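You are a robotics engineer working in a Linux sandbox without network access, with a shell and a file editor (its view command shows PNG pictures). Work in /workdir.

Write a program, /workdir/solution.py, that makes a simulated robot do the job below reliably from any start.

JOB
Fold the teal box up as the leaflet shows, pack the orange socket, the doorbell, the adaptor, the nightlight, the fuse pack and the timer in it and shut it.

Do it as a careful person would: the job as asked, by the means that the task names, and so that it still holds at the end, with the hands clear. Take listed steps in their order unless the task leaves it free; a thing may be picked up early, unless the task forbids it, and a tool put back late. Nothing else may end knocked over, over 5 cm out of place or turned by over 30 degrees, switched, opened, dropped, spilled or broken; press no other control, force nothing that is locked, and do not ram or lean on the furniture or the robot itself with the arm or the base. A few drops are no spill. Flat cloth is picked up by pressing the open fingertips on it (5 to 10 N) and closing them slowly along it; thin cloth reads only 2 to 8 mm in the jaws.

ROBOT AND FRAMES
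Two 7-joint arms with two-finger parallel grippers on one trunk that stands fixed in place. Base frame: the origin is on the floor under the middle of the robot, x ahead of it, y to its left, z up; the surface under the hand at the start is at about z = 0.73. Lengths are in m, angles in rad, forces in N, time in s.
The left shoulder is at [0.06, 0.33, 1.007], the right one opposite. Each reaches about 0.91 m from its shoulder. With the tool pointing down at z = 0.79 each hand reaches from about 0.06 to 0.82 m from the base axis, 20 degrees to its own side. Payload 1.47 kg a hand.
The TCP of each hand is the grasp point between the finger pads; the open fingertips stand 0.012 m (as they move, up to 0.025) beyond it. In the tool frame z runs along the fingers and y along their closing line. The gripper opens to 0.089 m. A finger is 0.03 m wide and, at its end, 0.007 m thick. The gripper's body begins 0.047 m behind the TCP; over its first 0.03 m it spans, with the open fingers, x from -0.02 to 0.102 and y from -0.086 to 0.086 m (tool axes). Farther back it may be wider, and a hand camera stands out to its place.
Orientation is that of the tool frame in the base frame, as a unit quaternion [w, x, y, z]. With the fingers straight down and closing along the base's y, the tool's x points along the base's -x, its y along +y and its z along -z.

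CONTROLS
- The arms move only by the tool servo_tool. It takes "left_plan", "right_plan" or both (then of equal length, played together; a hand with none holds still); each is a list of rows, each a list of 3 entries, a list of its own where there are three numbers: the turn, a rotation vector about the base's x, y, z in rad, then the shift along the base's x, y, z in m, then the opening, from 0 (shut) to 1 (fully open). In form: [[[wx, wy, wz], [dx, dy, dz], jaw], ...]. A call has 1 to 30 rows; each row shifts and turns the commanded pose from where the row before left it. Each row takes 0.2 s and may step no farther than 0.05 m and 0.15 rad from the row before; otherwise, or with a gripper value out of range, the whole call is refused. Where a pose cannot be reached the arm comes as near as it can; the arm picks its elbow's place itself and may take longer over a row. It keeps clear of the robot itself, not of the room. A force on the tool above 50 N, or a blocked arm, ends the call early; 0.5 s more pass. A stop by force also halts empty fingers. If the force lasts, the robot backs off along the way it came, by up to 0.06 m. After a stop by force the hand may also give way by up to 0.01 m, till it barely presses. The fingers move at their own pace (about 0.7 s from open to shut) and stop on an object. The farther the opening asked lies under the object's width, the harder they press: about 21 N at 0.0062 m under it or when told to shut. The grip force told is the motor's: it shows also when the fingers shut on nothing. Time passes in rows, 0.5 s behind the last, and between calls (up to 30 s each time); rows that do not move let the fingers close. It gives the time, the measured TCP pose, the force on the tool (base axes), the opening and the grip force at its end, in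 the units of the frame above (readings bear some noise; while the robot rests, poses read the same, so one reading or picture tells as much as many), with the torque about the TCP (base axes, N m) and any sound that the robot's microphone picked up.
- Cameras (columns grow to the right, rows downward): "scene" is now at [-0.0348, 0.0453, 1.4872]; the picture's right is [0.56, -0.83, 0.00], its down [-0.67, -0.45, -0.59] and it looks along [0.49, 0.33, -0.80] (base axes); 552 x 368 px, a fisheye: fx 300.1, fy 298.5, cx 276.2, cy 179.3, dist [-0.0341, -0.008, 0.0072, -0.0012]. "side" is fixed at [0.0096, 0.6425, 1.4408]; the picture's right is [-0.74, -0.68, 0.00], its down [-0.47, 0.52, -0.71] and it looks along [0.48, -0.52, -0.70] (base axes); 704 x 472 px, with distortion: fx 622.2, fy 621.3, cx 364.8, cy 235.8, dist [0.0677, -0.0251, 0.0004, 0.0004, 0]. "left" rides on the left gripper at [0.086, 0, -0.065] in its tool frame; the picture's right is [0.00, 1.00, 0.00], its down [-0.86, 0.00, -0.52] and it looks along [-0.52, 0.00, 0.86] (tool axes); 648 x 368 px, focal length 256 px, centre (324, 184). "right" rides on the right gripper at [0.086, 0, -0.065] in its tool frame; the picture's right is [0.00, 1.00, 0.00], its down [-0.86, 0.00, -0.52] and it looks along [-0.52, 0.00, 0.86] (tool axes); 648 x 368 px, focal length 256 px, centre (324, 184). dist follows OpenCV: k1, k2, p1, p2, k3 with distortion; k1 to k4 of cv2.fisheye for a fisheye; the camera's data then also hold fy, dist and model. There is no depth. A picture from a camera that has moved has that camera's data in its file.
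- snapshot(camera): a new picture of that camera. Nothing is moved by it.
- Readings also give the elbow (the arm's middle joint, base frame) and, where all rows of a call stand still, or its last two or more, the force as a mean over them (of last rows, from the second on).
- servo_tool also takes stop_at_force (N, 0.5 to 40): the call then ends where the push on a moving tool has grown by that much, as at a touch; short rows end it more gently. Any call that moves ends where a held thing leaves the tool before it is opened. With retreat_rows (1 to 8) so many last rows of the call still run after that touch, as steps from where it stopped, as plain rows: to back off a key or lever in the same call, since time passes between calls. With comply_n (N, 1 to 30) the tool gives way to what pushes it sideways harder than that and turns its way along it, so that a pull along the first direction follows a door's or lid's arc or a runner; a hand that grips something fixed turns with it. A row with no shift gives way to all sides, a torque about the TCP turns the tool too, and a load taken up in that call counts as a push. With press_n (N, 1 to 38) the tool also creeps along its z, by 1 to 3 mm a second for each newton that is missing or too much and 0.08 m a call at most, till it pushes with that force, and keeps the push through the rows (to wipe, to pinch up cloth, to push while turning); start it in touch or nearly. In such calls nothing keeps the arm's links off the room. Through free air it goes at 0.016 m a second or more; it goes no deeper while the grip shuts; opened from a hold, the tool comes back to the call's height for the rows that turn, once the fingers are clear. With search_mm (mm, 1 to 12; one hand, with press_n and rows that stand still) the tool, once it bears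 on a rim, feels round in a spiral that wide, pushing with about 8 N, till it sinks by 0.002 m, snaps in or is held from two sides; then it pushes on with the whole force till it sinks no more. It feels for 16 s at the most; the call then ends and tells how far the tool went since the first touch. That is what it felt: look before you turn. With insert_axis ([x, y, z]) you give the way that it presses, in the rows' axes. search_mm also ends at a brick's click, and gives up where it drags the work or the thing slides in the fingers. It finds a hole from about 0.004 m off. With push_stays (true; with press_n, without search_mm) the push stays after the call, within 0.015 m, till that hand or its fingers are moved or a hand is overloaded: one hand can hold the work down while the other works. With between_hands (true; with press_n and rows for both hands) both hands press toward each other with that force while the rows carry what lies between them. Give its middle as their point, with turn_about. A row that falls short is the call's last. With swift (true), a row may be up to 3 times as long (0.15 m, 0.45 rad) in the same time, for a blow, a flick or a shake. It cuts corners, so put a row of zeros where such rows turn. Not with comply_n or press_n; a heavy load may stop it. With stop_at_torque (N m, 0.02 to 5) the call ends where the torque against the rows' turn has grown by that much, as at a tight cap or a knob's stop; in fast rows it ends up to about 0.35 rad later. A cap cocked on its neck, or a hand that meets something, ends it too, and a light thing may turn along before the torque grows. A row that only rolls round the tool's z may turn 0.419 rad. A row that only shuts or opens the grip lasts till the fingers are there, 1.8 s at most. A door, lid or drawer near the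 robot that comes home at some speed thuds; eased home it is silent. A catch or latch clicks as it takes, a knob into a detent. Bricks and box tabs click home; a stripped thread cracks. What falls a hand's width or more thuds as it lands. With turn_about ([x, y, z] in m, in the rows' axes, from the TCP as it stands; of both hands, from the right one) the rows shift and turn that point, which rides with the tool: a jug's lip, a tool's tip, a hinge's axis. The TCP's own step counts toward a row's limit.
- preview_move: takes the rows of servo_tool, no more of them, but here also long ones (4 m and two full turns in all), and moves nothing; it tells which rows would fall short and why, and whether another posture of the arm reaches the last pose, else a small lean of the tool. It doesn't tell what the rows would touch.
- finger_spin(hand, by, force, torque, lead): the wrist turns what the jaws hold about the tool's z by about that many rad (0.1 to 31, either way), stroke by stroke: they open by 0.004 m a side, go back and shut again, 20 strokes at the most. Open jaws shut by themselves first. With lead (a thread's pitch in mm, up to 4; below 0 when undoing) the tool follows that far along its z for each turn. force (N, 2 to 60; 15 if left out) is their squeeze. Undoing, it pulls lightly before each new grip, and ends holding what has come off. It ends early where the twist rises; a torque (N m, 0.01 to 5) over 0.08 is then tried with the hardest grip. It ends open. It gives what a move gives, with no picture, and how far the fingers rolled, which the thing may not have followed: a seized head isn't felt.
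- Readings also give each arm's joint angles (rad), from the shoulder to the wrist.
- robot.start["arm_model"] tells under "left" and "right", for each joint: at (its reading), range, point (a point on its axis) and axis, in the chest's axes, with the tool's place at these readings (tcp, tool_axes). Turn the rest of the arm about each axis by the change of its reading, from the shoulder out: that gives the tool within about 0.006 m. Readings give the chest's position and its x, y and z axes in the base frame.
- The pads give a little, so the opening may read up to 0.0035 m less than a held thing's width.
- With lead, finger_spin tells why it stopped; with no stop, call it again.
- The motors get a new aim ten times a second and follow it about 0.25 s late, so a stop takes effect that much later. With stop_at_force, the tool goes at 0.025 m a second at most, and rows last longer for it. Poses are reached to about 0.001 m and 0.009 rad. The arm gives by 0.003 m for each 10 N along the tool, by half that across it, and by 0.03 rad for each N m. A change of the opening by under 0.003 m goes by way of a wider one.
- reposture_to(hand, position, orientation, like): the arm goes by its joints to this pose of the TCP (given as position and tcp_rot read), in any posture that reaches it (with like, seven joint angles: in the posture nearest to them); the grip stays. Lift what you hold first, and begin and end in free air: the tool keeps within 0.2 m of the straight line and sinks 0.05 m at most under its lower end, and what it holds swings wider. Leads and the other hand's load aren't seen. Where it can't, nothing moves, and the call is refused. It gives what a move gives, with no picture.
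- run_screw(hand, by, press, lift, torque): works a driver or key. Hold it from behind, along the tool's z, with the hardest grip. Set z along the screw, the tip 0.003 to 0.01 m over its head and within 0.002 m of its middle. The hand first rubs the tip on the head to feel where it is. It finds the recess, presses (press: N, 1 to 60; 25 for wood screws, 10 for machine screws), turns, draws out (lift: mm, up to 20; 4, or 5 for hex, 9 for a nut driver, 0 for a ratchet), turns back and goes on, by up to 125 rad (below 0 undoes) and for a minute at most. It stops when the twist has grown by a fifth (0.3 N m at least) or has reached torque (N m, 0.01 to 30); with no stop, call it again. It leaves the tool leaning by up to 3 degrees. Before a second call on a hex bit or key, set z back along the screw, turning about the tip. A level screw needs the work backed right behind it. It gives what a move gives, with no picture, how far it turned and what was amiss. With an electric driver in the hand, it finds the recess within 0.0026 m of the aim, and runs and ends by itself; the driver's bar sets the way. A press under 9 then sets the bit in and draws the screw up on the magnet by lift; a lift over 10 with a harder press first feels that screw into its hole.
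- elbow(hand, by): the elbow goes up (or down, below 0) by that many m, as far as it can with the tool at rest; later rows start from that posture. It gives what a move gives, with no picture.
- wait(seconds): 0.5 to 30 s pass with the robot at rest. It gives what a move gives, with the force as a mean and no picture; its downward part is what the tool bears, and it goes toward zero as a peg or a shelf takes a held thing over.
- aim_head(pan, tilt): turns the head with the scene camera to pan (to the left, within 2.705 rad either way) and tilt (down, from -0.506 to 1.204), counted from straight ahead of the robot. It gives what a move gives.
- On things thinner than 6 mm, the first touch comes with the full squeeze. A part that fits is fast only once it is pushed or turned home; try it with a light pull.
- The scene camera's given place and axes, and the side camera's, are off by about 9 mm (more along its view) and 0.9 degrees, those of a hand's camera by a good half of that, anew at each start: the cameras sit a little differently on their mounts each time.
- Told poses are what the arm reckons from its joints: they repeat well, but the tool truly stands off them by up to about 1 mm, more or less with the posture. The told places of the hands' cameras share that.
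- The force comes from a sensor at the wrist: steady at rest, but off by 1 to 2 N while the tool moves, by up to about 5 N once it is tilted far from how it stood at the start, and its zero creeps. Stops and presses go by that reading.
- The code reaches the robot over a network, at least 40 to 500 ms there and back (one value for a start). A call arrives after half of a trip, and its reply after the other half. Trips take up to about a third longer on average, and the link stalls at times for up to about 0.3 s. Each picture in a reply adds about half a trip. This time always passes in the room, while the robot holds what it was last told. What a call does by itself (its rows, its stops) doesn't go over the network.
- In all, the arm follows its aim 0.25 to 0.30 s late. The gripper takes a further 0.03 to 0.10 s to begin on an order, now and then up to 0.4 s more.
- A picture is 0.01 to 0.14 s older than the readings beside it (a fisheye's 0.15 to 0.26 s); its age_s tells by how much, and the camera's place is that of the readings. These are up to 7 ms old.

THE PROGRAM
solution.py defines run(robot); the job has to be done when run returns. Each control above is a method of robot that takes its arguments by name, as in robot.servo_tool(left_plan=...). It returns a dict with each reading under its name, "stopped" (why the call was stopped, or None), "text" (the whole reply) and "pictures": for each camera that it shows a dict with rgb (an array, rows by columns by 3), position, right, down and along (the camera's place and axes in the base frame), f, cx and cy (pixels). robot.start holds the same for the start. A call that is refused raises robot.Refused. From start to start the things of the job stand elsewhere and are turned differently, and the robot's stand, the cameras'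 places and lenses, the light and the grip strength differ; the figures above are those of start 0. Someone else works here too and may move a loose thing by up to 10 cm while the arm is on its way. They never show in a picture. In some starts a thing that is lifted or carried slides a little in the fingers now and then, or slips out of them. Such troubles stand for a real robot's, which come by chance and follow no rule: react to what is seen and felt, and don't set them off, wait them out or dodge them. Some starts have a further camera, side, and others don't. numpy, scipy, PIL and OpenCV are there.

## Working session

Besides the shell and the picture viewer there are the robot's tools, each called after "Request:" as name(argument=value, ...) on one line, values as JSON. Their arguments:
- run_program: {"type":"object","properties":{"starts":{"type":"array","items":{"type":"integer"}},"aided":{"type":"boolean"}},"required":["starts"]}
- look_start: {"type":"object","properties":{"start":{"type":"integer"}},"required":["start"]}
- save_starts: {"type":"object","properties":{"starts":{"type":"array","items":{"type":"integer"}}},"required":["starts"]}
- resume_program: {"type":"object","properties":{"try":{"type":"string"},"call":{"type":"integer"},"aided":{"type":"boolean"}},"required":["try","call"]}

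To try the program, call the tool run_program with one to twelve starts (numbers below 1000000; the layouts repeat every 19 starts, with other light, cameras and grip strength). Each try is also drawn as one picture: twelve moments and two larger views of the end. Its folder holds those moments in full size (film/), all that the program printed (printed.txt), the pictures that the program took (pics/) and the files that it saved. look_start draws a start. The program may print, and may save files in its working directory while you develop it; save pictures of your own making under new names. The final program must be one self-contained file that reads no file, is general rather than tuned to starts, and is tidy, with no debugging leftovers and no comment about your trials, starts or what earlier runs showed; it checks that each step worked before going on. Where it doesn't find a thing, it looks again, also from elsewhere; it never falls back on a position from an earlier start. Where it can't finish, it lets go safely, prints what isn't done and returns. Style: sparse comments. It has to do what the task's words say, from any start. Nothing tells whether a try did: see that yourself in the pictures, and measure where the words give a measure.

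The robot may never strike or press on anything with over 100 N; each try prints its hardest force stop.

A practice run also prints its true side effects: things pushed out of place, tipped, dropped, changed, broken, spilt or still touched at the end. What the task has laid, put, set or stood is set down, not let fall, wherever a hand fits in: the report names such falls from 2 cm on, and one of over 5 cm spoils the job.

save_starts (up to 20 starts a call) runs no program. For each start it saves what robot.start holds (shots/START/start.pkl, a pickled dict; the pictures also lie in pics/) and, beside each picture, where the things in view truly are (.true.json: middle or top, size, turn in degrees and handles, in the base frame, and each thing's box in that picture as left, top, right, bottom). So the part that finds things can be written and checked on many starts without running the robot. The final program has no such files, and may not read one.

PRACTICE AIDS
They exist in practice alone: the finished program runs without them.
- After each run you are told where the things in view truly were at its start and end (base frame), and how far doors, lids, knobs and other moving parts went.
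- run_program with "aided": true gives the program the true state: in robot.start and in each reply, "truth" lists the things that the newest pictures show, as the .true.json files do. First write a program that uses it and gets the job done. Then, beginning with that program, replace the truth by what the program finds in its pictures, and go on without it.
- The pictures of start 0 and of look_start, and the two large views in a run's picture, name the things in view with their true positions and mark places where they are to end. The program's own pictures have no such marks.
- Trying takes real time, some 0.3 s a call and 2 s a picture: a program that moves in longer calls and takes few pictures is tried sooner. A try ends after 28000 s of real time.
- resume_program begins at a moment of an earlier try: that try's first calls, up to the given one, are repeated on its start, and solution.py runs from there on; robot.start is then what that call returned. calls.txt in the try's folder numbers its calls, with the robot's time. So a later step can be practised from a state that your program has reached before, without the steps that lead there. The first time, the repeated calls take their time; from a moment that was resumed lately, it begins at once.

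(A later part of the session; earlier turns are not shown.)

```bash
cd /workdir && wc -l dev/*.py && cat dev/core.py
```

```text
    14 dev/cam.py
   222 dev/core.py
   121 dev/dbg.py
    14 dev/e1.py
    11 dev/e2.py
     4 dev/ed.py
   360 dev/fold.py
    21 dev/ghost.py
   198 dev/items.py
    92 dev/lib0.py
   188 dev/lid.py
   139 dev/lid_old.py
    26 dev/main.py
   196 dev/s1.py
   264 dev/see.py
    23 dev/show.py
    29 dev/table.py
   105 dev/things.py
    20 dev/v.py
    96 dev/work.py
  2143 total
import re
import time
from collections import namedtuple
from functools import cached_property

import cv2
import numpy as np
from scipy.optimize import least_squares
from scipy.spatial.transform import Rotation

HANDS = ('left', 'right')
SIDE = {'left': 1, 'right': -1}
FULL_GAP = 88.8
TABLE = 0.73

Pose = namedtuple('Pose', 'p axes gap')


class Failed(Exception):
    pass


def sin(a):
    return np.sin(np.radians(a))


def cos(a):
    return np.cos(np.radians(a))


def turn(x=0., y=0., z=0.):
    return Rotation.from_rotvec(np.radians([x, y, z])).as_matrix()


def aim(az, lean_x=0., lean_y=0.):
    """Axes of a hand that points down, its camera at azimuth az, its wrist leaning along x and y."""
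    return turn(-lean_y, lean_x) @ turn(z=az) @ np.diag([1., -1., -1.])


def tip_depth(gap):
    """How far the fingertips stand beyond the TCP, in mm."""
    return np.sqrt(55 ** 2 - (gap / 2 - 8.9) ** 2) - 30


class Frame:
    """A frame whose own coordinates are in mm."""

    def __init__(self, origin, axes):
        self.origin, self.axes = np.array(origin, float), axes

    @classmethod
    def on_table(cls, x, y, yaw):
        return cls((x, y, TABLE), turn(z=yaw))

    @property
    def yaw(self):
        return np.degrees(np.arctan2(self.axes[1, 0], self.axes[0, 0]))

    def point(self, p):
        return self.origin + np.asarray(p, float) @ self.axes.T / 1000

    def local(self, p):
        return (np.asarray(p) - self.origin) @ self.axes * 1000

    def sub(self, p, axes=np.eye(3)):
        return Frame(self.point(p), self.axes @ axes)

    def swung(self, p, axes):
        """This frame, turned about its point p."""
        return self.sub(p, axes).sub(-np.asarray(p, float))

    def pose(self, p, axes, gap=0., at=(0, 0, 0), grip=False):
        """The pose that has the point `at` of the hand, counted from the middle of its fingertips, at p."""
        axes = self.axes @ axes
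        off = np.array([at[0], at[1], at[2] + tip_depth(gap)]) / 1000
        return Pose(self.point(p) - axes @ off, axes, 0. if grip else gap)


def raised(pose, by):
    return pose._replace(p=pose.p + (0, 0, by / 1000))


def drawn_back(pose, by):
    return pose._replace(p=pose.p - pose.axes[:, 2] * by / 1000)


def wrist_of(hand, pose):
    """The wrist's place, counted from the shoulder."""
    return pose.p - 0.247 * pose.axes[:, 2] - (0.06, 0.33 * SIDE[hand], 1.007)


def within_reach(hand, pose):
    wrist = wrist_of(hand, pose)
    axial, radial = wrist @ pose.axes[:, 2], np.linalg.norm(np.cross(wrist, pose.axes[:, 2]))
    twist = angles_of(hand, pose)[0] - np.degrees(np.arctan2(wrist[1], wrist[0]))
    return np.hypot(axial, radial - 0.076) < 0.63 and np.linalg.norm(wrist) > 0.24 and abs(twist) < 150


def clearance(pose, points):
    """Roughly how far the nearest of the points is from the hand, in mm."""
    x, y, z = Frame(pose.p, pose.axes).local(points).T
    behind = tip_depth(pose.gap) - z
    finger = pose.gap / 2 + 7 + 0.44 * np.maximum(behind, 0)
    parts = ((0, 16, finger, 0, 71), (0, 30, 60 + pose.gap / 3, 66, 130), (55, 52, 40, 68, 120), (0, 50, 50, 120, 320))
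    return min(np.maximum.reduce([abs(x - middle) - deep, abs(y) - wide, start - behind, behind - end]).min()
               for middle, deep, wide, start, end in parts)


def angles_of(hand, pose):
    """Inverse of aim, with the azimuth on the turn that the wrist can reach."""
    up = -pose.axes[:, 2]
    flat = np.hypot(up[0], up[1])
    lean = up[:2] / max(flat, 1e-9) * np.degrees(np.arctan2(flat, up[2]))
    x = turn(-lean[1], lean[0]).T @ pose.axes[:, 0]
    wrist = wrist_of(hand, pose)
    middle = np.degrees(np.arctan2(wrist[1], wrist[0]))
    az = (np.degrees(np.arctan2(x[1], x[0])) - middle + 180) % 360 - 180 + middle
    return np.array([az, *lean])


class Arms:
    def __init__(self, robot):
        self.robot, self.state, self.heard, self.at = robot, robot.start, '', {}
        for hand in HANDS:
            self.at[hand] = self.measured(hand)

    def measured(self, hand):
        w, x, y, z = self.state[hand + '_tcp_rot']
        gap = self.at[hand].gap if hand in self.at else min(self.gap(hand), FULL_GAP)
        return Pose(np.array(self.state[hand + '_position']), Rotation.from_quat([x, y, z, w]).as_matrix(), gap)

    def gap(self, hand):
        return self.state[hand + '_finger_gap'] * 1000

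    def force(self, hand):
        return np.array(self.state[hand + '_ft_force'])

    def shifted(self, hand, by=(0, 0, 0), gap=None):
        now = self.at[hand]
        return Pose(now.p + np.asarray(by) / 1000, now.axes, now.gap if gap is None else gap)

    def spread(self, ways, step):
        """The poses of each row. Ways of equal length keep in step."""
        legs = {}
        for hand, way in ways.items():
            ends = [self.at[hand]] + way
            turns = [angles_of(hand, pose) for pose in ends]
            legs[hand] = [(a.p, b.p, s, t, b.gap) for a, b, s, t in zip(ends, ends[1:], turns, turns[1:])]
        counts = {hand: [int(np.ceil(max(1, np.linalg.norm(q - p) * 1000 / step,
                                         (abs(t[0] - s[0]) + np.linalg.norm((t - s)[1:])) / 8.1) - 1e-6))
                         for p, q, s, t, _ in leg] for hand, leg in legs.items()}
        if len({len(c) for c in counts.values()}) == 1:
            counts = dict.fromkeys(counts, np.max(list(counts.values()), axis=0))
        return {hand: [Pose(p + (q - p) * k / n, aim(*(s + (t - s) * k / n)), gap)
                       for (p, q, s, t, gap), n in zip(leg, counts[hand]) for k in range(1, n + 1)]
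                for hand, leg in legs.items()}

    def rows(self, hand, poses):
        return [[Rotation.from_matrix(b.axes @ a.axes.T).as_rotvec().tolist(), (b.p - a.p).tolist(),
                 float(np.clip(b.gap / FULL_GAP, 0, 1))] for a, b in zip([self.at[hand]] + poses, poses)]

    def raise_elbows(self, hands):
        """Rolling a hand drags its elbow aside, till in the end a joint runs out."""
        for hand in hands:
            _, pitch, swivel = np.degrees(self.state[hand + '_joint angles'][:3])
            if abs(swivel) > 20 and abs(pitch) > 8:
                self.state = self.robot.elbow(hand=hand, by=0.3)

    def move(self, step=40., rest=1, in_air=False, **options):
        """Follows the ways given as left= and right=. Tells whether a touch ended the move."""
        ways = {hand: options.pop(hand) for hand in HANDS if hand in options}
        ways = {hand: [way] if isinstance(way, Pose) else list(way) for hand, way in ways.items()}
        todo = self.spread(ways, step)
        length = max(map(len, todo.values())) + rest
        todo = {hand: poses + poses[-1:] * (length - len(poses)) for hand, poses in todo.items()}
        self.heard, hitches, count = '', 0, 15 if in_air else 30
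        while any(todo.values()):
            self.state = self.robot.servo_tool(
                **{hand + '_plan': self.rows(hand, poses[:count]) for hand, poses in todo.items()}, **options)
            text, stopped = self.state['text'], self.state['stopped']
            self.heard += ' '.join(re.findall(r'heard: (.*)', text))
            row = re.search(r'stopped in row (\d+)', text)
            done = int(row.group(1)) if stopped and row else count
            for hand, poses in todo.items():
                self.at[hand] = poses[:done][-1]
                if stopped or hand + ' hand out of reach' in text:
                    self.at[hand] = self.measured(hand)
            if stopped and 'held thing' in text and hitches < 12:
                hitches += 1
                todo = self.spread({hand: poses[max(done - 2, 0):] or poses[-1:] for hand, poses in todo.items()}, 48)
                length = max(map(len, todo.values()))
                todo = {hand: poses + poses[-1:] * (length - len(poses)) for hand, poses in todo.items()}
                continue
            if stopped and 'stop_at_force' in options and 'as much as was asked' in text:
                return True
            if stopped:
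                raise Failed('a move was stopped: ' + str(stopped))
            for hand, poses in todo.items():
                if np.linalg.norm(self.at[hand].p - poses[:count][-1].p) > 0.004:
                    raise Failed(f'the {hand} hand cannot reach its place')
            todo = {hand: poses[count:] for hand, poses in todo.items()}
            self.raise_elbows(todo if in_air else ())
        return False

    def both(self, way, **options):
        """Moves both hands; `way` gives each its way from its side, 1 for the left and -1 for the right."""
        return self.move(left=way(1), right=way(-1), **options)

    def travel(self, **ways):
        """A move through free air, after which the hands' places are reckoned anew."""
        self.move(rest=2, in_air=True, **ways)
        self.at.update({hand: self.measured(hand) for hand in ways})

    def lifted(self, hand, height):
        """The pose straight above the present one with the TCP at least that high over the table."""
        return raised(self.at[hand], max(0, height - (self.at[hand].p[2] - TABLE) * 1000))

    def jaws(self, rest=2, **gaps):
        self.move(rest=rest, **{hand: self.shifted(hand, gap=gap) for hand, gap in gaps.items()})

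    def wait(self, seconds):
        self.state = self.robot.wait(seconds=seconds)
```

```bash
cd /workdir && cat dev/main.py dev/dbg.py dev/mk && cat tmp/emu.py
```

```text
def folding_place(table):
    x = min(max(0.45, table.edge + 0.16), table.foot(np.array([0, 0.1])).min() - 0.205)
    return Frame.on_table(x, 0, 0)


def packing_place(table):
    x = min(0.38, table.foot(np.array([-0.17, 0.15])).min() - 0.235)
    return Frame.on_table(max(x, table.edge + 0.078), 0, 90)


STEPS = (('look over the table', lambda job: job.survey() or True),
         ('clear a space', lambda job: clear_space(job, folding_place(job.table)) or True),
         ('slide the blank there', lambda job: slide_blank(job, folding_place(job.table))),
         ('lift the side walls', lift_sides),
         ('fold the side walls up', fold_sides),
         ('fold the ears in', fold_ears),
         ('fold and lock the front wall', fold_front),
         ('fold the back wall up', fold_back),
         ('fold the wings of the lid', fold_wings),
         ('fold the flap', fold_flap),
         ('turn the box', lambda job: turn_box(job, packing_place(job.table))),
         ('pack the things', lambda job: pack_all(job) or True),
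         ('lower the lid', lower_lid),
         ('tuck the flap in', tuck_flap))


# ---- development aids
import pickle, base64, zlib, sys, traceback
np.set_printoptions(precision=1, suppress=True, linewidth=250)
def log(*a):
    with open('log.txt','a') as f: print(*a,file=f)
NAMES={'front':'front wall','top':'wall top','inner':'inner wall','back':'back wall','lid':'lid','flap':'lid flap'}
for su,w in ((1,'left'),(-1,'right')):
    NAMES['side',su]=w+' side'; NAMES['wing',su]=w+' lid wing'; NAMES['ear',su,1]=w+' front ear'; NAMES['ear',su,-1]=w+' back ear'
def short(n): return ''.join(w[0] for w in NAMES[n].split())
class Spy:
    def __init__(s,robot,calls): s.r,s.calls,s.start,s.Refused,s.truth,s.shots=robot,calls,robot.start,robot.Refused,{},[]
    def __getattr__(s,k):
        def call(**kw):
            s.calls+=1; r=getattr(s.r,k)(**kw)
            if k!='snapshot':
                with open('trace.pkl','ab') as f: pickle.dump((s.calls,k,kw,{a:b for a,b in r.items() if a not in ('pictures','truth')}),f)
            s.seen={t['name']:t for t in r.get('truth',[])}; s.truth.update(s.seen); return r
        return call
def plain(x):
    if isinstance(x,Frame): return ('F',x.origin,x.axes)
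    if isinstance(x,Card): return ('C',plain(x.box),x.angles)
    if isinstance(x,Table): return ('T',vars(x))
    if isinstance(x,Pose): return ('P',*x)
    if isinstance(x,dict): return {k:plain(v) for k,v in x.items()}
    return x
def unplain(x):
    if isinstance(x,dict): return {k:unplain(v) for k,v in x.items()}
    if isinstance(x,tuple) and x and isinstance(x[0],str):
        if x[0]=='F': return Frame(*x[1:])
        if x[0]=='C': return Card(unplain(x[1]),x[2])
        if x[0]=='P': return Pose(*x[1:])
        if x[0]=='T': t=Table.__new__(Table); vars(t).update(x[1]); return t
    return x
def true_item(t,th):
    return Frame((*t['centre'][:2],TABLE),turn(z=t['yaw']-90*(t['size'][1]>t['size'][0]))).sub((-th.pins/2,0,0))
class Dbg(Job):
    def __init__(s,robot):
        super().__init__(Spy(robot,0)); s.step=0
        s.aided='truth' in robot.start
        if STATE:
            d=unplain(pickle.loads(zlib.decompress(base64.b64decode(STATE)))); s.robot.calls=d.pop('calls'); d.pop('start',0); vars(s).update(d)
    def save(s):
        d={k:v for k,v in vars(s).items() if k not in ('robot','state','aided')}; d['calls']=s.robot.calls; d['start']={k:v for k,v in s.robot.start.items() if 'joint' in k}
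        pickle.dump(plain(d),open(f'state{s.step}.pkl','wb'))
    def move(s,**k):
        hands=[h for h in HANDS if h in k]; f=sys._getframe(1)
        while f.f_code.co_name in ('both','travel','jaws','views_from','look'): f=f.f_back
        try: return super().move(**k)
        finally: s.rep(f'{f.f_code.co_name}:{f.f_lineno}',hands)
    def rep(s,tag,hands=HANDS):
        st=s.state; t=f"[{s.robot.calls} {st['time_s']:.0f}] {tag}"; F=s.box if s.card else Frame.on_table(0,0,0)
        for h in hands:
            p=F.local(st[h+'_position'])
            t+=f" |{h[0]} {p} e{p-F.local(s.at[h].p)} F{s.force(h)@F.axes} g{s.gap(h):.1f} J{np.degrees(st[h+'_joint angles']).round().astype(int)}"
        for l in st['text'].split('\n'):
            if 'out of reach' in l or not l.startswith(('left','right','time','chest','head','truth')): t+=' || '+('touch' if 'as much as was asked' in l else l[:170])
        log(t)
    def view(s,hand):
        pic=s.robot.snapshot(camera=hand)['pictures'][hand]
        v=View(hand,pic,s.mounts[hand]); v.n=s.robot.calls
        pickle.dump(dict(hand=hand,pic={**pic,'rgb':cv2.imencode('.png',pic['rgb'])[1]},mount=s.mounts[hand],truth=s.robot.truth,card=plain(s.card),at=plain(s.at),places=plain(s.places)),open(f'v{v.n:04d}.pkl','wb'))
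        return v
    def true_card(s):
        T=s.robot.truth; b=T['teal box']
        return Card(Frame.on_table(*b['centre'][:2],(b['yaw'])%360-180),{**s.card.angles,**{n:T['teal box '+w]['now'] for n,w in NAMES.items() if 'teal box '+w in s.fresh}})
    def refresh(s,cams):
        s.fresh={}
        for c in cams:
            try: s.robot.snapshot(camera=c); s.fresh.update(s.robot.seen)
            except s.robot.Refused: pass
    def peek(s,tag,*hands):
        if not PEEK: return
        s.fresh={}
        for h in hands or HANDS: s.view(h); s.fresh.update(s.robot.seen)
        if s.aided:
            c=s.true_card(); log('   peek',tag,s.box.local(c.box.origin)[:2],round(c.box.yaw-s.box.yaw,1),' '.join(f'{short(n)}={c.angles[n]:.0f}' for n in NAMES if 'teal box '+NAMES[n] in s.fresh and abs(c.angles[n])>.5))
    def measure(s,scans,loose=(),views=None):
        s.fresh={}
        if not views:
            views=[]
            for h in HANDS: views.append(s.view(h)); s.fresh.update(s.robot.seen)
        else: s.fresh=dict(s.robot.seen)
        before=s.card; t0=time.process_time()
        pickle.dump(dict(card=plain(s.card),scans=scans,loose=loose,views=[v.n for v in views]),open(f'm{s.robot.calls:04d}.pkl','wb'))
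        try: super().measure(scans,loose,views)
        except Failed:
            log('   LOST')
            if not (s.aided and TRUST): raise
        t=f'   fit {s.robot.calls} {s.box.origin[:2]*1000} {s.box.yaw:.1f} sup{s.card.support(views)} {time.process_time()-t0:.0f}s '.replace('np.int64','')
        if s.aided:
            if LID==loose and scans: fresh=s.fresh; s.refresh(('side',)); s.fresh.update(fresh)
            c=s.true_card()
            if s.packed and s.step==11:
                n=s.packed[-1]; g=true_item(s.robot.truth[n],THINGS[n]); t+=f'{n} off {c.box.local(g.origin)[:2]-SLOTS[n][:2]} z{s.robot.truth[n]["centre"][2]} {(g.yaw-c.box.yaw-SLOTS[n][2]+90)%180-90:.0f} '
            log(t,'err',c.box.local(s.box.origin)[:2],round(s.box.yaw-c.box.yaw,1),' '.join(f'{short(n)}={s.card.angles[n]:.0f}/{c.angles[n]:.0f}' for n in NAMES if (n in scans or 'teal box '+NAMES[n] in s.fresh) and (n in scans or abs(c.angles[n]-s.card.angles[n])>3.5)))
            if TRUST: s.card=Card(s.box if np.linalg.norm(c.box.local(s.box.origin))<2 and abs(s.box.yaw-c.box.yaw)<1 else c.box,c.angles)
        else: log(t,' '.join(f'{short(n)}={s.card.angles[n]:.0f}' for n in NAMES if abs(s.card.angles[n])>.5))
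        return s.card.angles
    def spot(s,name,views,close=False):
        ok=super().spot(name,views,close); t=f'   spot {name} {ok} '
        if ok:
            f=s.places[name]; t+=f'{f.origin[:2]*1000} {f.yaw:.0f}'
            if name in s.robot.truth:
                g=true_item(s.robot.truth[name],THINGS[name]); per=360 if THINGS[name].pins else 180
                t+=f' err {g.local(f.origin)[:2]} {(f.yaw-g.yaw+per/2)%per-per/2:.0f}'
        log(t); return ok
def run(robot):
    job=Dbg(robot)
    try:
        for k in range(job.step,min(UNTIL,len(STEPS))):
            job.step=k; job.save(); name,step=STEPS[k]; log(f'== {k} {name} call {job.robot.calls} t {job.state["time_s"]:.0f}')
            for attempt in range(TRIES):
                if step(job): break
                log('   NOT DONE')
            else: raise Failed('not done: '+name)
            if k==0: log('   table',round(job.table.edge,3),job.table.line*1000,job.table.leaflet[0]*1000,job.mounts,job.box.origin*1000,job.box.yaw)
        job.step=k+1; job.save(); log('== END',job.robot.calls,job.state['time_s'])
    except Exception as e:
        log('== FAILED',repr(e) if isinstance(e,Failed) else traceback.format_exc()); job.refresh(('side','scene','left','right'))
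#!/usr/bin/env python3
"""mk [from=RUN:STEP] [until=N] [trust=0|1] [peek=0|1] [tries=N]"""
import sys,glob,base64,zlib,pickle,os
os.chdir('/workdir')
o=dict(a.split('=') for a in sys.argv[1:]); state=''
if 'from' in o:
    r,k=o['from'].split(':'); d=glob.glob(f'runs/{r}*')[0] if not os.path.isdir('runs/'+r) else 'runs/'+r
    raw=open(f'{d}/state{k}.pkl','rb').read(); state=base64.b64encode(zlib.compress(raw)).decode(); print(d,'call',pickle.loads(raw)['calls'])
src=''.join(open(f'dev/{n}.py').read() for n in 'core see things table work items fold main dbg'.split())
src+=f"STATE={state!r}\nUNTIL={o.get('until',99)}\nTRUST={o.get('trust',0)}\nPEEK={o.get('peek',0)}\nTRIES={o.get('tries',2)}\n"
open('solution.py','w').write(src); compile(src,'solution.py','exec')
"""Dry run of the real motion code on a kinematic emulator."""
import sys,pickle,json,glob,os
os.chdir('/workdir'); sys.path.insert(0,'tmp'); from ik import Arm
STATE=''; exec(''.join(open(f'dev/{n}.py').read() for n in 'core see things table work items fold main dbg'.split()))
CHEST=np.array([0,0,1.007])
def segd(a,b,c,d):
    t=np.linspace(0,1,9)[:,None]; return np.linalg.norm((a+t*(b-a))[:,None]-(c+t*(d-c)),axis=2).min()
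class Fake:
    def __init__(s,start):
        s.arm={h:Arm(h) for h in HANDS}; s.q={h:np.array(start[h+'_joint angles']) for h in HANDS}; s.gap={h:.0888 for h in HANDS}
        s.cmd={h:s.arm[h].fk(s.q[h])[:2] for h in HANDS}; s.rec=[]; s.elbows=s.calls=s.nrows=0; s.start=s.state(); s.tag=''
    def state(s,text=''):
        d=dict(text=text,stopped=None,time_s=0)
        for h in HANDS:
            p,Rm=s.cmd[h]; d.update({h+'_position':p+CHEST,h+'_tcp_rot':np.roll(Rotation.from_matrix(Rm).as_quat(),1),h+'_finger_gap':s.gap[h],h+'_joint angles':s.q[h],h+'_ft_force':np.zeros(3)})
        return d
    def note(s,hands):
        P={}
        for h in HANDS:
            p,Rm,J,pts=s.arm[h].fk(s.q[h]); P[h]=np.vstack([pts[[3,4,6]],p-.12*Rm[:,2]])+CHEST
        aa=min(segd(*P['left'][i:i+2],*P['right'][k:k+2]) for i in range(3) for k in range(3))
        for h in hands: s.rec.append((s.tag,h,np.degrees(s.q[h]),Pose(s.cmd[h][0]+CHEST,s.cmd[h][1],s.gap[h]*1000),np.linalg.norm(s.arm[h].fk(s.q[h])[0]-s.cmd[h][0])*1000,aa*1000,P[h]))
    def servo_tool(s,**k):
        plans={h:k[h+'_plan'] for h in HANDS if h+'_plan' in k}; s.calls+=1
        for i in range(len(next(iter(plans.values())))):
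            s.nrows+=1
            for h,rows in plans.items():
                w,d,g=rows[i]; assert np.linalg.norm(w)<.15 and np.linalg.norm(d)<.05,(s.tag,w,d)
                s.cmd[h]=s.cmd[h][0]+d,Rotation.from_rotvec(w).as_matrix()@s.cmd[h][1]; s.gap[h]=g*.0888
                s.q[h]=s.arm[h].go(s.q[h],*s.cmd[h],n=3)
            s.note(plans)
        if 'stop_at_force' in k:
            for h in plans: s.cmd[h]=s.cmd[h][0]+(0,0,.0),s.cmd[h][1]
        return s.state()
    def elbow(s,hand,by):
        a=s.arm[hand]; s.elbows+=1
        for i in range(80):
            p,Rm,J,P=a.fk(s.q[hand]); n=np.linalg.svd(J)[2][-1]*.04
            z=[a.fk(s.q[hand]+sg*n)[3][3,2] for sg in (1,-1)]
            if max(z)<=P[3,2]: break
            s.q[hand]=a.go(s.q[hand]+n*(1 if z[0]>z[1] else -1),*s.cmd[hand],n=1)
        s.note([hand]); return s.state()
    def wait(s,seconds): return s.state()
class Dry(Job):
    def move(s,**k):
        f=sys._getframe(1)
        while f.f_code.co_name in ('both','travel','jaws','views_from','look'): f=f.f_back
        s.robot.tag=f'{f.f_code.co_name}:{f.f_lineno}'; return super().move(**k)
    def gap(s,h): return 9 if hasattr(s,'mounts') else 88.8
    def force(s,h): return s.box.axes[:,0]*SIDE[h]*s.fake
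    def peek(s,*a): pass
    def measure(s,*a): return s.card.angles
    def view(s,h): return None
    def spot(s,*a,**k): return True
def holds(*a): return True
def setup(n):
    st=unplain(pickle.load(open(f'tmp/states/{n}.pkl','rb'))); j=Dry(Fake(st['start'])); j.fake=0
    return j,st
def report(rec,table,limit=22):
    out=[]; w={}
    for tag,h,q,p,err,aa,P in rec:
        lim=np.degrees(Arm_lim); m=np.minimum(q-lim[:,0],lim[:,1]-q); m[3]+=0
        for key,val,bad in (('short',-err,-1),(f'J{m.argmin()+1}',m.min(),12),('j3',-abs(q[2]),-70),('j5',-abs(q[4]),-100),('j6',q[5],8),('aa',aa,105),('lf',clearance(p,table.leaflet),-8),('ey',abs(P[0][1])*1000,150)):
            if val<bad and val<w.get((key,h),(1e9,))[0]: w[key,h]=(val,tag)
    return ' '.join(f'{k}{h[0]}={abs(v[0]) if k in ("short","j3","j5") else v[0]:.0f}@{v[1]}' for (k,h),v in w.items())
Arm_lim=Arm('left').lim
def one(n):
    j,st=setup(n); out=f'{n:2}'; Card.searched=lambda s,*a:st['card']; Card.fitted=lambda s,*a,**k:s; Card.support=lambda s,*a:(999,999)
    globals()['Table']=lambda *a:st['table']; j.places=st['places']
    for k,(name,step) in enumerate(STEPS):
        j.robot.rec=[]
        if k==3: j.force=lambda h,c=[0]: (c.__setitem__(0,c[0]+1),j.box.axes[:,0]*SIDE[h]*(0 if c[0]<=2 else 14))[1]
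        try: step(j)
        except Failed as e: out+=f' [{k} {e}]'
        r=report(j.robot.rec,j.table)
        if r: out+=f' [{k} {r}]'
    return out+f' e{j.robot.elbows} c{j.robot.calls} r{j.robot.nrows}'
if __name__=='__main__':
    from multiprocessing import Pool
    ns=list(map(int,sys.argv[1:])) or sorted(int(os.path.basename(f)[:-4]) for f in glob.glob('tmp/states/*.pkl'))
    with Pool(2,maxtasksperchild=1) as p:
        for l in p.imap(one,ns): print(l,flush=True)
```

```bash
cd /workdir && cat dev/fold.py
```

```text
HAND = {1: 'left', -1: 'right'}
SIDES, WINGS = [('side', 1), ('side', -1)], [('wing', 1), ('wing', -1)]
EARS = [('ear', su, sv) for sv in (1, -1) for su in (1, -1)]
LID = ['back', 'lid', 'flap'] + WINGS


def facing(s, outward=0, lean=30):
    """Axes of the hand on side s, leaning away from the other hand, with its camera toward it."""
    return aim(-90 * s, outward * s, lean * s)


def look_down(job, scans):
    return job.look(scans, SIDES + EARS, **{hand: job.box.pose((0, 125 * s, 105), facing(s, lean=38), FULL_GAP)
                                            for s, hand in HAND.items()})


def slide_blank(job, goal):
    """Holds the blank between fingers at both its ends and slides it."""
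    def stop(box, s, out, z=None):
        v = (176.5 if s > 0 else 301.6) + 16 + out
        return box.pose((0, s * v, levels[s] if z is None else z), facing(s, lean=0), 36)
    box, levels = job.box, {}
    job.travel(**{hand: [job.lifted(hand, 150), stop(box, s, -35, 130), stop(box, s, -35, 15)] for s, hand in HAND.items()})
    for s, hand in HAND.items():
        job.move(**{hand: stop(box, s, -35, -6)}, stop_at_force=3)
        levels[s] = box.local(job.at[hand].p)[2] - tip_depth(36) - 2.6
    job.both(lambda s: [stop(box, s, -35, 12), stop(box, s, 7, 12), stop(box, s, 7), stop(box, s, -2)], step=12)
    count = int(max(np.linalg.norm(goal.origin - box.origin) / 0.01, abs(goal.yaw - box.yaw) / 2)) + 2
    way = [Frame(box.origin + k * (goal.origin - box.origin), turn(z=box.yaw + k * (goal.yaw - box.yaw)))
           for k in np.linspace(0, 1, count)]
    job.both(lambda s: [stop(frame, s, -2) for frame in way] + [stop(goal, s, 7), stop(goal, s, 7, 20)], step=20)
    job.card = Card(goal)
    look_down(job, {})
    return np.linalg.norm(job.box.origin - goal.origin) < 0.012 and abs(job.box.yaw - goal.yaw) < 4


def lift_sides(job):
    """Squeezes the blank between two pads, which then rise with the edges of the side walls."""
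    def pad(s, u, z):
        return box.pose((u * s, 0, z), facing(s, 8, 35), 44.4, at=(-15, -22.2, -1.5))

    def height(s):
        return (job.measured(HAND[s]).p[2] - pad(s, 0, 0).p[2]) * 1000

    def squeeze():
        return (job.force('left') - job.force('right')) @ box.axes[:, 0] / 2
    box = job.box
    job.travel(left=[pad(1, 147, 70), pad(1, 147, 12)], right=[pad(-1, 147, 70), pad(-1, 147, 12)])
    for s, hand in HAND.items():
        job.move(**{hand: pad(s, 147, -8)}, stop_at_force=3)
    floor = {s: height(s) + 0.3 for s in HAND}
    job.both(lambda s: pad(s, 147, floor[s]))
    zero, u, sag, last = squeeze(), 140, {1: 0, -1: 0}, 0
    for force, z in ((0, 0), (6, 0), (10, 0), (14, 5), (19, 7), (21, 9), (20, 14), (17, 20), (13, 26), (9, 33)):
        if force:
            u -= (force - squeeze() + zero) / 1.5 + np.sqrt(48.5 ** 2 - last ** 2) - np.sqrt(48.5 ** 2 - z ** 2)
        job.both(lambda s: pad(s, u, floor[s] + z + sag[s]), step=10, rest=0)
        last = z
        for s in HAND if force else ():
            sag[s] += 0.9 * (floor[s] + z - height(s))
    job.both(lambda s: pad(s, 147, floor[s] + 20), step=10)
    job.card = job.card.bent(dict.fromkeys(SIDES, 18))
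    angles = look_down(job, dict.fromkeys(SIDES, range(0, 46, 5)))
    return min(angles[name] for name in SIDES) > 11


def fold_sides(job):
    def pad(s, angle, out=0, up=0):
        if angle <= 90:
            u, z = 89.9 + 48.5 * cos(angle) + 1.5 * sin(angle), 48.5 * sin(angle) - 8.5
        else:
            u, z = 91.5 + 38 * cos(angle) + 1.5 * sin(angle), 1.5 + 38 * sin(angle) - 1.5 * cos(angle)
        axes = facing(s, np.interp(angle, [0, 90, 160], [14, 10, 20]))
        return box.pose(((u + out) * s, 0, max(z, 5) + up), axes, 32, at=(-15, -16, -1.5))
    box = job.box
    job.travel(**{hand: [pad(s, 18, 10, 75), pad(s, 18, 10, 20)] for s, hand in HAND.items()})
    job.both(lambda s: [pad(s, 18, 9)] + [pad(s, angle) for angle in np.linspace(18, 140, 22)], rest=2)
    job.wait(30)
    job.both(lambda s: [pad(s, angle) for angle in range(140, 65, -8)] + [pad(s, 68, 5, 70)])
    job.card = job.card.bent(dict.fromkeys(SIDES, 81))
    angles = look_down(job, dict.fromkeys(SIDES, range(0, 111, 5)))
    return min(angles[name] for name in SIDES) > 68


def fold_ear(job, su, sv, most, hold):
    """One hand holds the side wall while the other sweeps its ear inward, beyond square."""
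    def holder(u, v, z, gap=40, **how):
        return box.pose((u * su, -v * sv, z), facing(-sv), gap, **how)

    def finger(u, v, z=28.7):
        return box.swung((u * su, v * sv, 48), turn(y=lean)).pose((u * su, v * sv, z), facing(sv))

    def sweep(angle):
        return finger(91.5 - 36 * sin(angle) + 1.5 * cos(angle) + 9 * np.tanh(4 * cos(angle)),
                      71 + 36 * cos(angle) + 1.5 * sin(angle) + 13 * np.tanh(2.5 * sin(angle)))
    box, folding, holding = job.box, HAND[sv], HAND[-sv]
    lean = np.clip(200 * (0.29 - box.point((126 * su, 0, 0))[0]), 0, 12)
    job.travel(**{holding: holder(93, 40, 100), folding: finger(126, 105, 100)})
    job.move(**{holding: [holder(93, 30, 50), holder(91.5, 30, 25)], folding: [finger(126, 105, 50), finger(126, 105)]},
             step=20)
    job.move(**{holding: holder(91.5, 30, 25, 3, grip=True)}, rest=3)
    job.move(**{folding: [sweep(angle) for angle in np.linspace(0, most, 20)]}, rest=2)
    if hold:
        job.wait(hold)
    job.move(**{folding: [sweep(angle) for angle in range(most, 60, -12)] + [finger(60, 115, 100)]})
    job.move(**{holding: [holder(91.5, 30, 25)] * 4 + [holder(91.5, 40, 100)]})
    name = 'ear', su, sv
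    job.card = job.card.bent({name: 0.6 * most - (0 if hold else 10)})
    return look_down(job, {name: range(0, 121, 5)})[name]


def fold_ears(job):
    for su, sv, most, hold, least in ((1, 1, 150, 0, 62), (-1, 1, 150, 0, 62), (1, -1, 160, 15, 90), (-1, -1, 160, 15, 90)):
        for attempt in range(3):
            if job.card.angles['ear', su, sv] < least:
                fold_ear(job, su, sv, most + 4 * attempt, hold)
        if job.card.angles['ear', su, sv] < least - 3:
            return False
    return True


def fold_front(job):
    """Raises the front wall from below, rolls it over the ears and pinches the inner wall against it."""
    def holder(u, v, z, gap=3, **how):
        return box.pose((u, v, z), aim(-90, 0, -22), gap, **how)

    def knuckle(v, z, lean=30):
        return box.pose((0, v, z), aim(0, 0, lean), at=(0, 13, -13.3))

    def behind(angle):
        lean, share = np.interp(angle, [45, 100], [30, 10]), np.interp(angle, [45, 70], [0, 1])
        edge = knuckle(74.5 + 97 * cos(angle), 1.5 + 97 * sin(angle), lean)
        face = box.pose((0, 74.5 + 80 * cos(angle) + 1.5 * sin(angle), 1.5 + 80 * sin(angle) - 1.5 * cos(angle)),
                        aim(0, 0, lean), at=(0, 7, 0.7))
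        return edge._replace(p=edge.p + share * (face.p - edge.p))

    def tip(v, z, gap, lean=0, **how):
        return box.pose((0, v, z), aim(0, 0, lean), gap, at=(0, gap / 2, 0), **how)
    box = job.box
    job.travel(right=[box.pose((60, -130, 130), aim(-90), 40), holder(93, -32, 120, 40)],
               left=[box.pose((0, 190, 130), aim(0)), knuckle(190, 80)])
    job.move(right=[holder(93, -22, 50, 40), holder(91.5, -22, 25, 40)], left=knuckle(190, 21), step=20)
    job.move(right=holder(91.5, -22, 25, grip=True), rest=3)
    job.move(right=holder(88.5, -22, 60, grip=True), step=15)
    job.move(left=behind(12), step=8)
    job.move(left=[behind(angle) for angle in range(16, 45, 4)], right=holder(91.5, -22, 25, grip=True), step=8)
    job.move(left=[behind(angle) for angle in range(50, 101, 5)]); job.peek('100')
    job.move(left=[tip(58, 78, 0, 8), tip(50, 72, 0, 6), tip(44, 65, 0, 3), tip(40, 58, 0), tip(39, 56, 0, -3)])
    job.move(left=[tip(39, 56, gap, -3) for gap in range(8, 57, 8)], rest=2); job.peek('open')
    job.move(left=[tip(39, 51, 56), tip(39, 45, 56)])
    job.move(left=[tip(39, 43, 45), tip(40, 38, 41), tip(42, 32, 38)]); job.peek('215')
    job.move(left=[tip(45, 26, 35), tip(47, 20, 32), tip(48, 13, 32), tip(49, 7, 32)]); job.peek('240')
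    job.move(left=[tip(52, 7.5, 26), tip(55, 8, 21, grip=True)], rest=4)
    for k in range(1, 5):
        job.move(left=tip(55 + 2 * k, 8 + k, 21 - 2 * k, grip=True), rest=3)
    if job.gap('left') > 12:
        raise Failed('the inner wall does not close against the front wall')
    job.jaws(left=40, right=40, rest=3)
    job.move(left=job.shifted('left', (0, 0, 60)), right=job.shifted('right', (0, 0, 100)))
    job.card = job.card.bent({'front': 89.5, 'top': 82, 'inner': 97, **dict.fromkeys(SIDES + EARS[:2], 89)})
    job.travel(left=box.pose((0, 71.5, 70), aim(0)))
    job.move(left=box.pose((0, 71.5, 57), aim(0)))
    job.move(left=box.pose((0, 71.5, 45), aim(0)), stop_at_force=3)
    look_at_tray(job, {'front': range(60, 96, 5)})
    return job.card.angles['front'] > 85


def look_at_tray(job, scans):
    return job.look(scans, SIDES + EARS[2:], left=job.box.pose((0, 100, 130), aim(90), FULL_GAP),
                    right=job.box.pose((0, -130, 130), aim(-90), FULL_GAP))


def look_at_lid(job, scans):
    return job.look(scans, LID, left=job.box.pose((0, 80, 160), aim(90, 0, 20), FULL_GAP),
                    right=job.box.pose((50, -170, 250), aim(0), FULL_GAP))


def tipped(box, angle):
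    return box.swung((0, 76, 0), turn(x=-angle))


def front_grip(box, gap=9, up=0, lean=0):
    """The left hand astride the front wall; it grips unless a gap is given."""
    return box.pose((lean * (1.3 + up / 52), 71.5, 16 + abs(lean) / 4 + up), aim(0, lean), gap, grip=gap == 9)


def take_front(job, lean=0):
    box = job.box
    job.travel(left=[job.lifted('left', 130), front_grip(box, 40, 100, lean), front_grip(box, 40, 45, lean)])
    job.move(left=[front_grip(box, gap, 0, lean) for gap in (40, 20, 9)], step=20, rest=3)
    if not 6 < job.gap('left') < 13:
        raise Failed('the front wall was missed')


def leave_front(job, lean=0):
    job.move(left=[front_grip(job.box, 36, 0, lean)] * 4 + [front_grip(job.box, 36, 50, lean)], step=20, rest=0)


def fold_back(job):
    """Tips the tray till a finger fits under the flap, and with it swings the lid and the back wall up."""
    def knuckle(v, z):
        return box.pose((0, v, z), aim(0, 0, -45), at=(0, -13, -13.3))

    def behind(angle):
        along, across = np.array([0, -cos(angle), sin(angle)]), np.array([0, -sin(angle), -cos(angle)])
        hinge = (0, -74, 1.5) + 1.5 * across
        edge = knuckle(*(hinge + 212 * along)[1:])
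        face = box.pose(hinge + np.interp(angle, [60, 90], [195, 165]) * along, aim(0, 0, -45), at=(0, -7, 0.7))
        return edge._replace(p=edge.p + np.interp(angle, [45, 70], [0, 1]) * (face.p - edge.p))
    box = job.box
    job.travel(right=[box.pose((0, -250, 150), aim(0)), knuckle(-325, 80)])
    job.move(right=knuckle(-325, 28), step=20)
    take_front(job)
    job.move(left=[front_grip(tipped(box, angle)) for angle in (2, 4, 6, 8)])
    job.move(right=behind(7), step=12)
    job.move(left=[front_grip(tipped(box, angle)) for angle in (6, 4, 2, 0)], right=[behind(a) for a in range(10, 41, 5)])
    job.move(right=[behind(angle) for angle in range(45, 106, 5)]); job.peek('105')
    job.wait(30)
    job.move(right=[behind(angle) for angle in range(100, 39, -10)])
    job.move(right=[knuckle(-290, 130), knuckle(-330, 200)])
    leave_front(job)
    job.card = job.card.bent({'back': 44, 'lid': 7})
    return look_at_lid(job, {'back': range(0, 71, 4), 'lid': range(-4, 41, 4)})['back'] > 30


def lid_frame(box, back, lid):
    """Origin in the lid's hinge, x along it, y out of the lid's inner face, z toward the flap."""
    return box.sub((0, -74 - 49 * cos(back), 1.5 + 49 * sin(back)), turn(x=90 - lid))


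def flap_frame(lid, angle):
    return lid.sub((0, 0, 138), turn(x=-angle))


def wing_frame(lid, su, angle):
    return lid.swung((87 * su, 0, 0), turn(z=su * angle))


def fold_wings(job):
    """Tips the tray till the lid stands upright, and rolls each wing inward in the jaws."""
    def held(angle, gap=3, out=0, behind=0):
        return wing_frame(lid, su, angle).pose((su * (112 + out), -behind, 96 + out / 3), aim(90 - 90 * su, 20 * su),
                                               gap, grip=gap == 3)
    box, angles = job.box, job.card.angles
    job.travel(right=box.pose((0, -330, 250), aim(0)))
    take_front(job)
    job.move(left=[front_grip(tipped(box, angle)) for angle in range(5, 41, 5)])
    for su in (su for su in (1, -1) if angles['wing', su] < 35):
        x = min(0.40 - 0.04 * su, job.table.foot(np.array([-0.15, 0.1])).min() - (0.24 if su > 0 else 0.13))
        shown = tipped(Frame((x, -0.05, TABLE + 0.02), np.eye(3)), 40)
        lid, start = lid_frame(shown, angles['back'] + 2, angles['back'] + angles['lid'] + 2), angles['wing', su]
        job.move(left=front_grip(shown), step=15)
        job.travel(right=[held(0, 60, 0, 130), held(0, 60, 45, 80), held(start, 60, 45)]); job.peek('beside', 'right')
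        job.move(right=held(start, 60), step=25)
        job.move(right=[held(start, gap) for gap in (45, 30, 15, 3)], rest=3)
        job.move(right=[held(angle) for angle in np.linspace(start, 108, 17)], rest=2)
        job.move(right=[held(angle) for angle in np.linspace(108, 55, 9)])
        job.move(right=[held(55, 20)] * 3 + [held(55, 20, 45), held(0, 20, 45), held(0, 20, 45, 80), held(0, 20, 0, 130)])
    job.travel(right=box.pose((0, -310, 230), aim(0)))
    job.move(left=[front_grip(tipped(box, angle)) for angle in range(40, -1, -5)], step=15)
    leave_front(job)
    job.card = job.card.bent(dict.fromkeys(WINGS, 55))
    angles = look_at_lid(job, dict.fromkeys(WINGS, range(0, 91, 6)))
    return min(angles[name] for name in WINGS) > 35


def fold_flap(job):
    def held(angle, gap=3, out=10):
        share = angle / 115
        lid = lid_frame(box, back - 11 * share, back + job.card.angles['lid'] - 5 * share)
        return flap_frame(lid, angle).pose((0, 0, out), aim(0), gap, grip=gap == 3)
    box, back, start = job.box, job.card.angles['back'], job.card.angles['flap']
    take_front(job, -30)
    job.travel(right=[box.pose((0, -330, 250), aim(0), 60), held(start, 60, 70)])
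    job.move(right=held(start, 60), step=20)
    job.move(right=[held(start, gap) for gap in (45, 30, 15, 3)], rest=3)
    job.move(right=[held(angle) for angle in np.linspace(start, 115, 20)], rest=5)
    job.move(right=[held(angle) for angle in np.linspace(115, 60, 10)])
    job.move(right=[held(60, 40)] * 4 + [held(60, 40, 70), box.pose((0, -200, 260), aim(0), 40)], step=20)
    leave_front(job, -30)
    job.card = job.card.bent({'flap': 60})
    return look_at_lid(job, {'flap': range(0, 91, 6)})['flap'] > 40


def turn_box(job, goal):
    """Carries the box by its front wall to where that wall faces the robot."""
    box = job.box
    job.travel(right=over(0.35, -0.44, 270, -90))
    take_front(job, -30)
    way = [Frame(box.origin + k * (goal.origin - box.origin) + (0, 0, 0.004), turn(z=box.yaw + k * (goal.yaw - box.yaw)))
           for k in np.linspace(0, 1, 16)]
    job.move(left=[front_grip(frame, lean=-30) for frame in way + [goal]], step=15)
    job.card = Card(goal, job.card.angles)
    leave_front(job, -30)
    look_across(job, {})
    return np.linalg.norm(job.box.origin - goal.origin) < 0.015 and abs(job.box.yaw - goal.yaw) < 6


def look_across(job, scans):
    return job.look(scans, LID, **{hand: job.box.pose((170 * s, 0, 180), aim(90 - 90 * s), FULL_GAP)
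                                   for s, hand in HAND.items()})


def lower_lid(job):
    """Each hand pushes a wing square and, with the lid's edge in its fork, leads it into the tray."""
    def fork(su, lid_angle, wing=92, off=0, wider=0, up=0):
        lid = lid_frame(box, min(89, back + (lid_angle - first) * 0.8), lid_angle)
        axes = aim(90 - su * np.interp(lid_angle, [51, 110], [125, 120]), 18 * su,
                   np.interp(lid_angle, [51, 110, 160], [-23, 0, 8]))
        gap = np.interp(lid_angle, [51, 65, 80, 125, 145, 162], [39, 32, 30, 31, 38, 40]) + wider
        p = wing_frame(lid, su, wing).point((su * (87 + np.interp(lid_angle, [145, 162], [24, 14])), -1.5, 100))
        return box.pose(box.local(p) + (su * off, 0, up), axes, gap, at=(-16, -su * gap / 2, 0))
    box, back = job.box, job.card.angles['back']
    first = back + job.card.angles['lid']
    job.travel(**{hand: [fork(s, first, 55, 40, 12, 110), fork(s, first, 55, 40, 12)] for s, hand in HAND.items()})
    job.both(lambda s: [fork(s, first, wing, 0, 12) for wing in range(55, 93, 6)], step=8, rest=2); job.peek('wings')
    stages = first, 80, 110, 130, 145, 162
    for start, end in zip(stages, stages[1:]):
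        job.both(lambda s: [fork(s, angle, wider=np.interp(angle, [51, 65], [12, 0]))
                            for angle in np.linspace(start, end, 8)[1:]]); job.peek(f'e{end}')
    job.wait(20)
    job.both(lambda s: [fork(s, 162, off=4, up=up) for up in (0, 8, 16)] + [fork(s, 162, off=30, up=70)], step=8)
    job.card = job.card.bent({'back': 90, 'lid': 63, **dict.fromkeys(WINGS, 88)})
    angles = look_across(job, {'lid': range(0, 91, 5)})
    return angles['back'] + angles['lid'] > 135


def tuck_flap(job):
    """The right hand holds the lid ajar and backs the box, the left bends the flap in and presses the lid down."""
    def brace(ajar, off=0):
        top, foot = box.local(lid_frame(box, 90, 180 - ajar).point((0, -1.5, 68))), np.array([0, -76.5 - off, 28])
        d = top - foot
        return box.pose((top + foot) / 2, aim(180, 0, -np.degrees(np.arctan2(d[2], d[1]))), min(np.linalg.norm(d), FULL_GAP))

    def tuck(ajar, angle, off=0):
        flap = flap_frame(lid_frame(box, 90, 180 - ajar), angle)
        axes = aim(90, 20, np.interp(angle, [60, 100], [35, 18]))
        return box.pose(box.local(flap.point((0, -1.5 - off, 19))), axes, at=(-16, 0, 0))

    def top(z, u=0):
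        return box.pose((u, 48, z), aim(90))
    box = job.box
    above = brace(30, 6)
    job.travel(left=box.pose((40, 110, 190), aim(90, 20, 30)),
               right=[above._replace(p=above.p + (0, -0.05, 0.13)), raised(above, 50)])
    job.move(right=[above, brace(27, 3), brace(24), brace(22)], step=8); job.peek('brace')
    job.move(left=[tuck(22, 60, 25)] + [tuck(22, angle) for angle in range(60, 113, 4)], step=15, rest=3); job.peek('flap')
    job.move(left=[tuck(ajar, 112) for ajar in range(20, 12, -2)], right=[brace(ajar) for ajar in range(20, 12, -2)], rest=2); job.peek('in')
    away = tuck(14, 112)._replace(p=tuck(14, 112).p + box.axes @ (0, 0.025, 0.008))
    job.move(left=[tuck(14, 100), tuck(14, 88), away], step=4)
    job.move(left=[raised(away, 50), top(100), top(84)])
    job.move(left=top(52), step=4, rest=3); job.peek('pressed')
    job.wait(30)
    job.move(left=[top(57), top(120), top(140, 130)], step=12,
             right=[job.shifted('right', box.axes @ by) for by in ((0, -12, 12), (0, -30, 100), (-130, -30, 120))])
    job.card = job.card.bent({'lid': 90, 'flap': 88})
    angles = look_across(job, {'lid': range(40, 101, 5)})
    return angles['back'] + angles['lid'] > 174
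```

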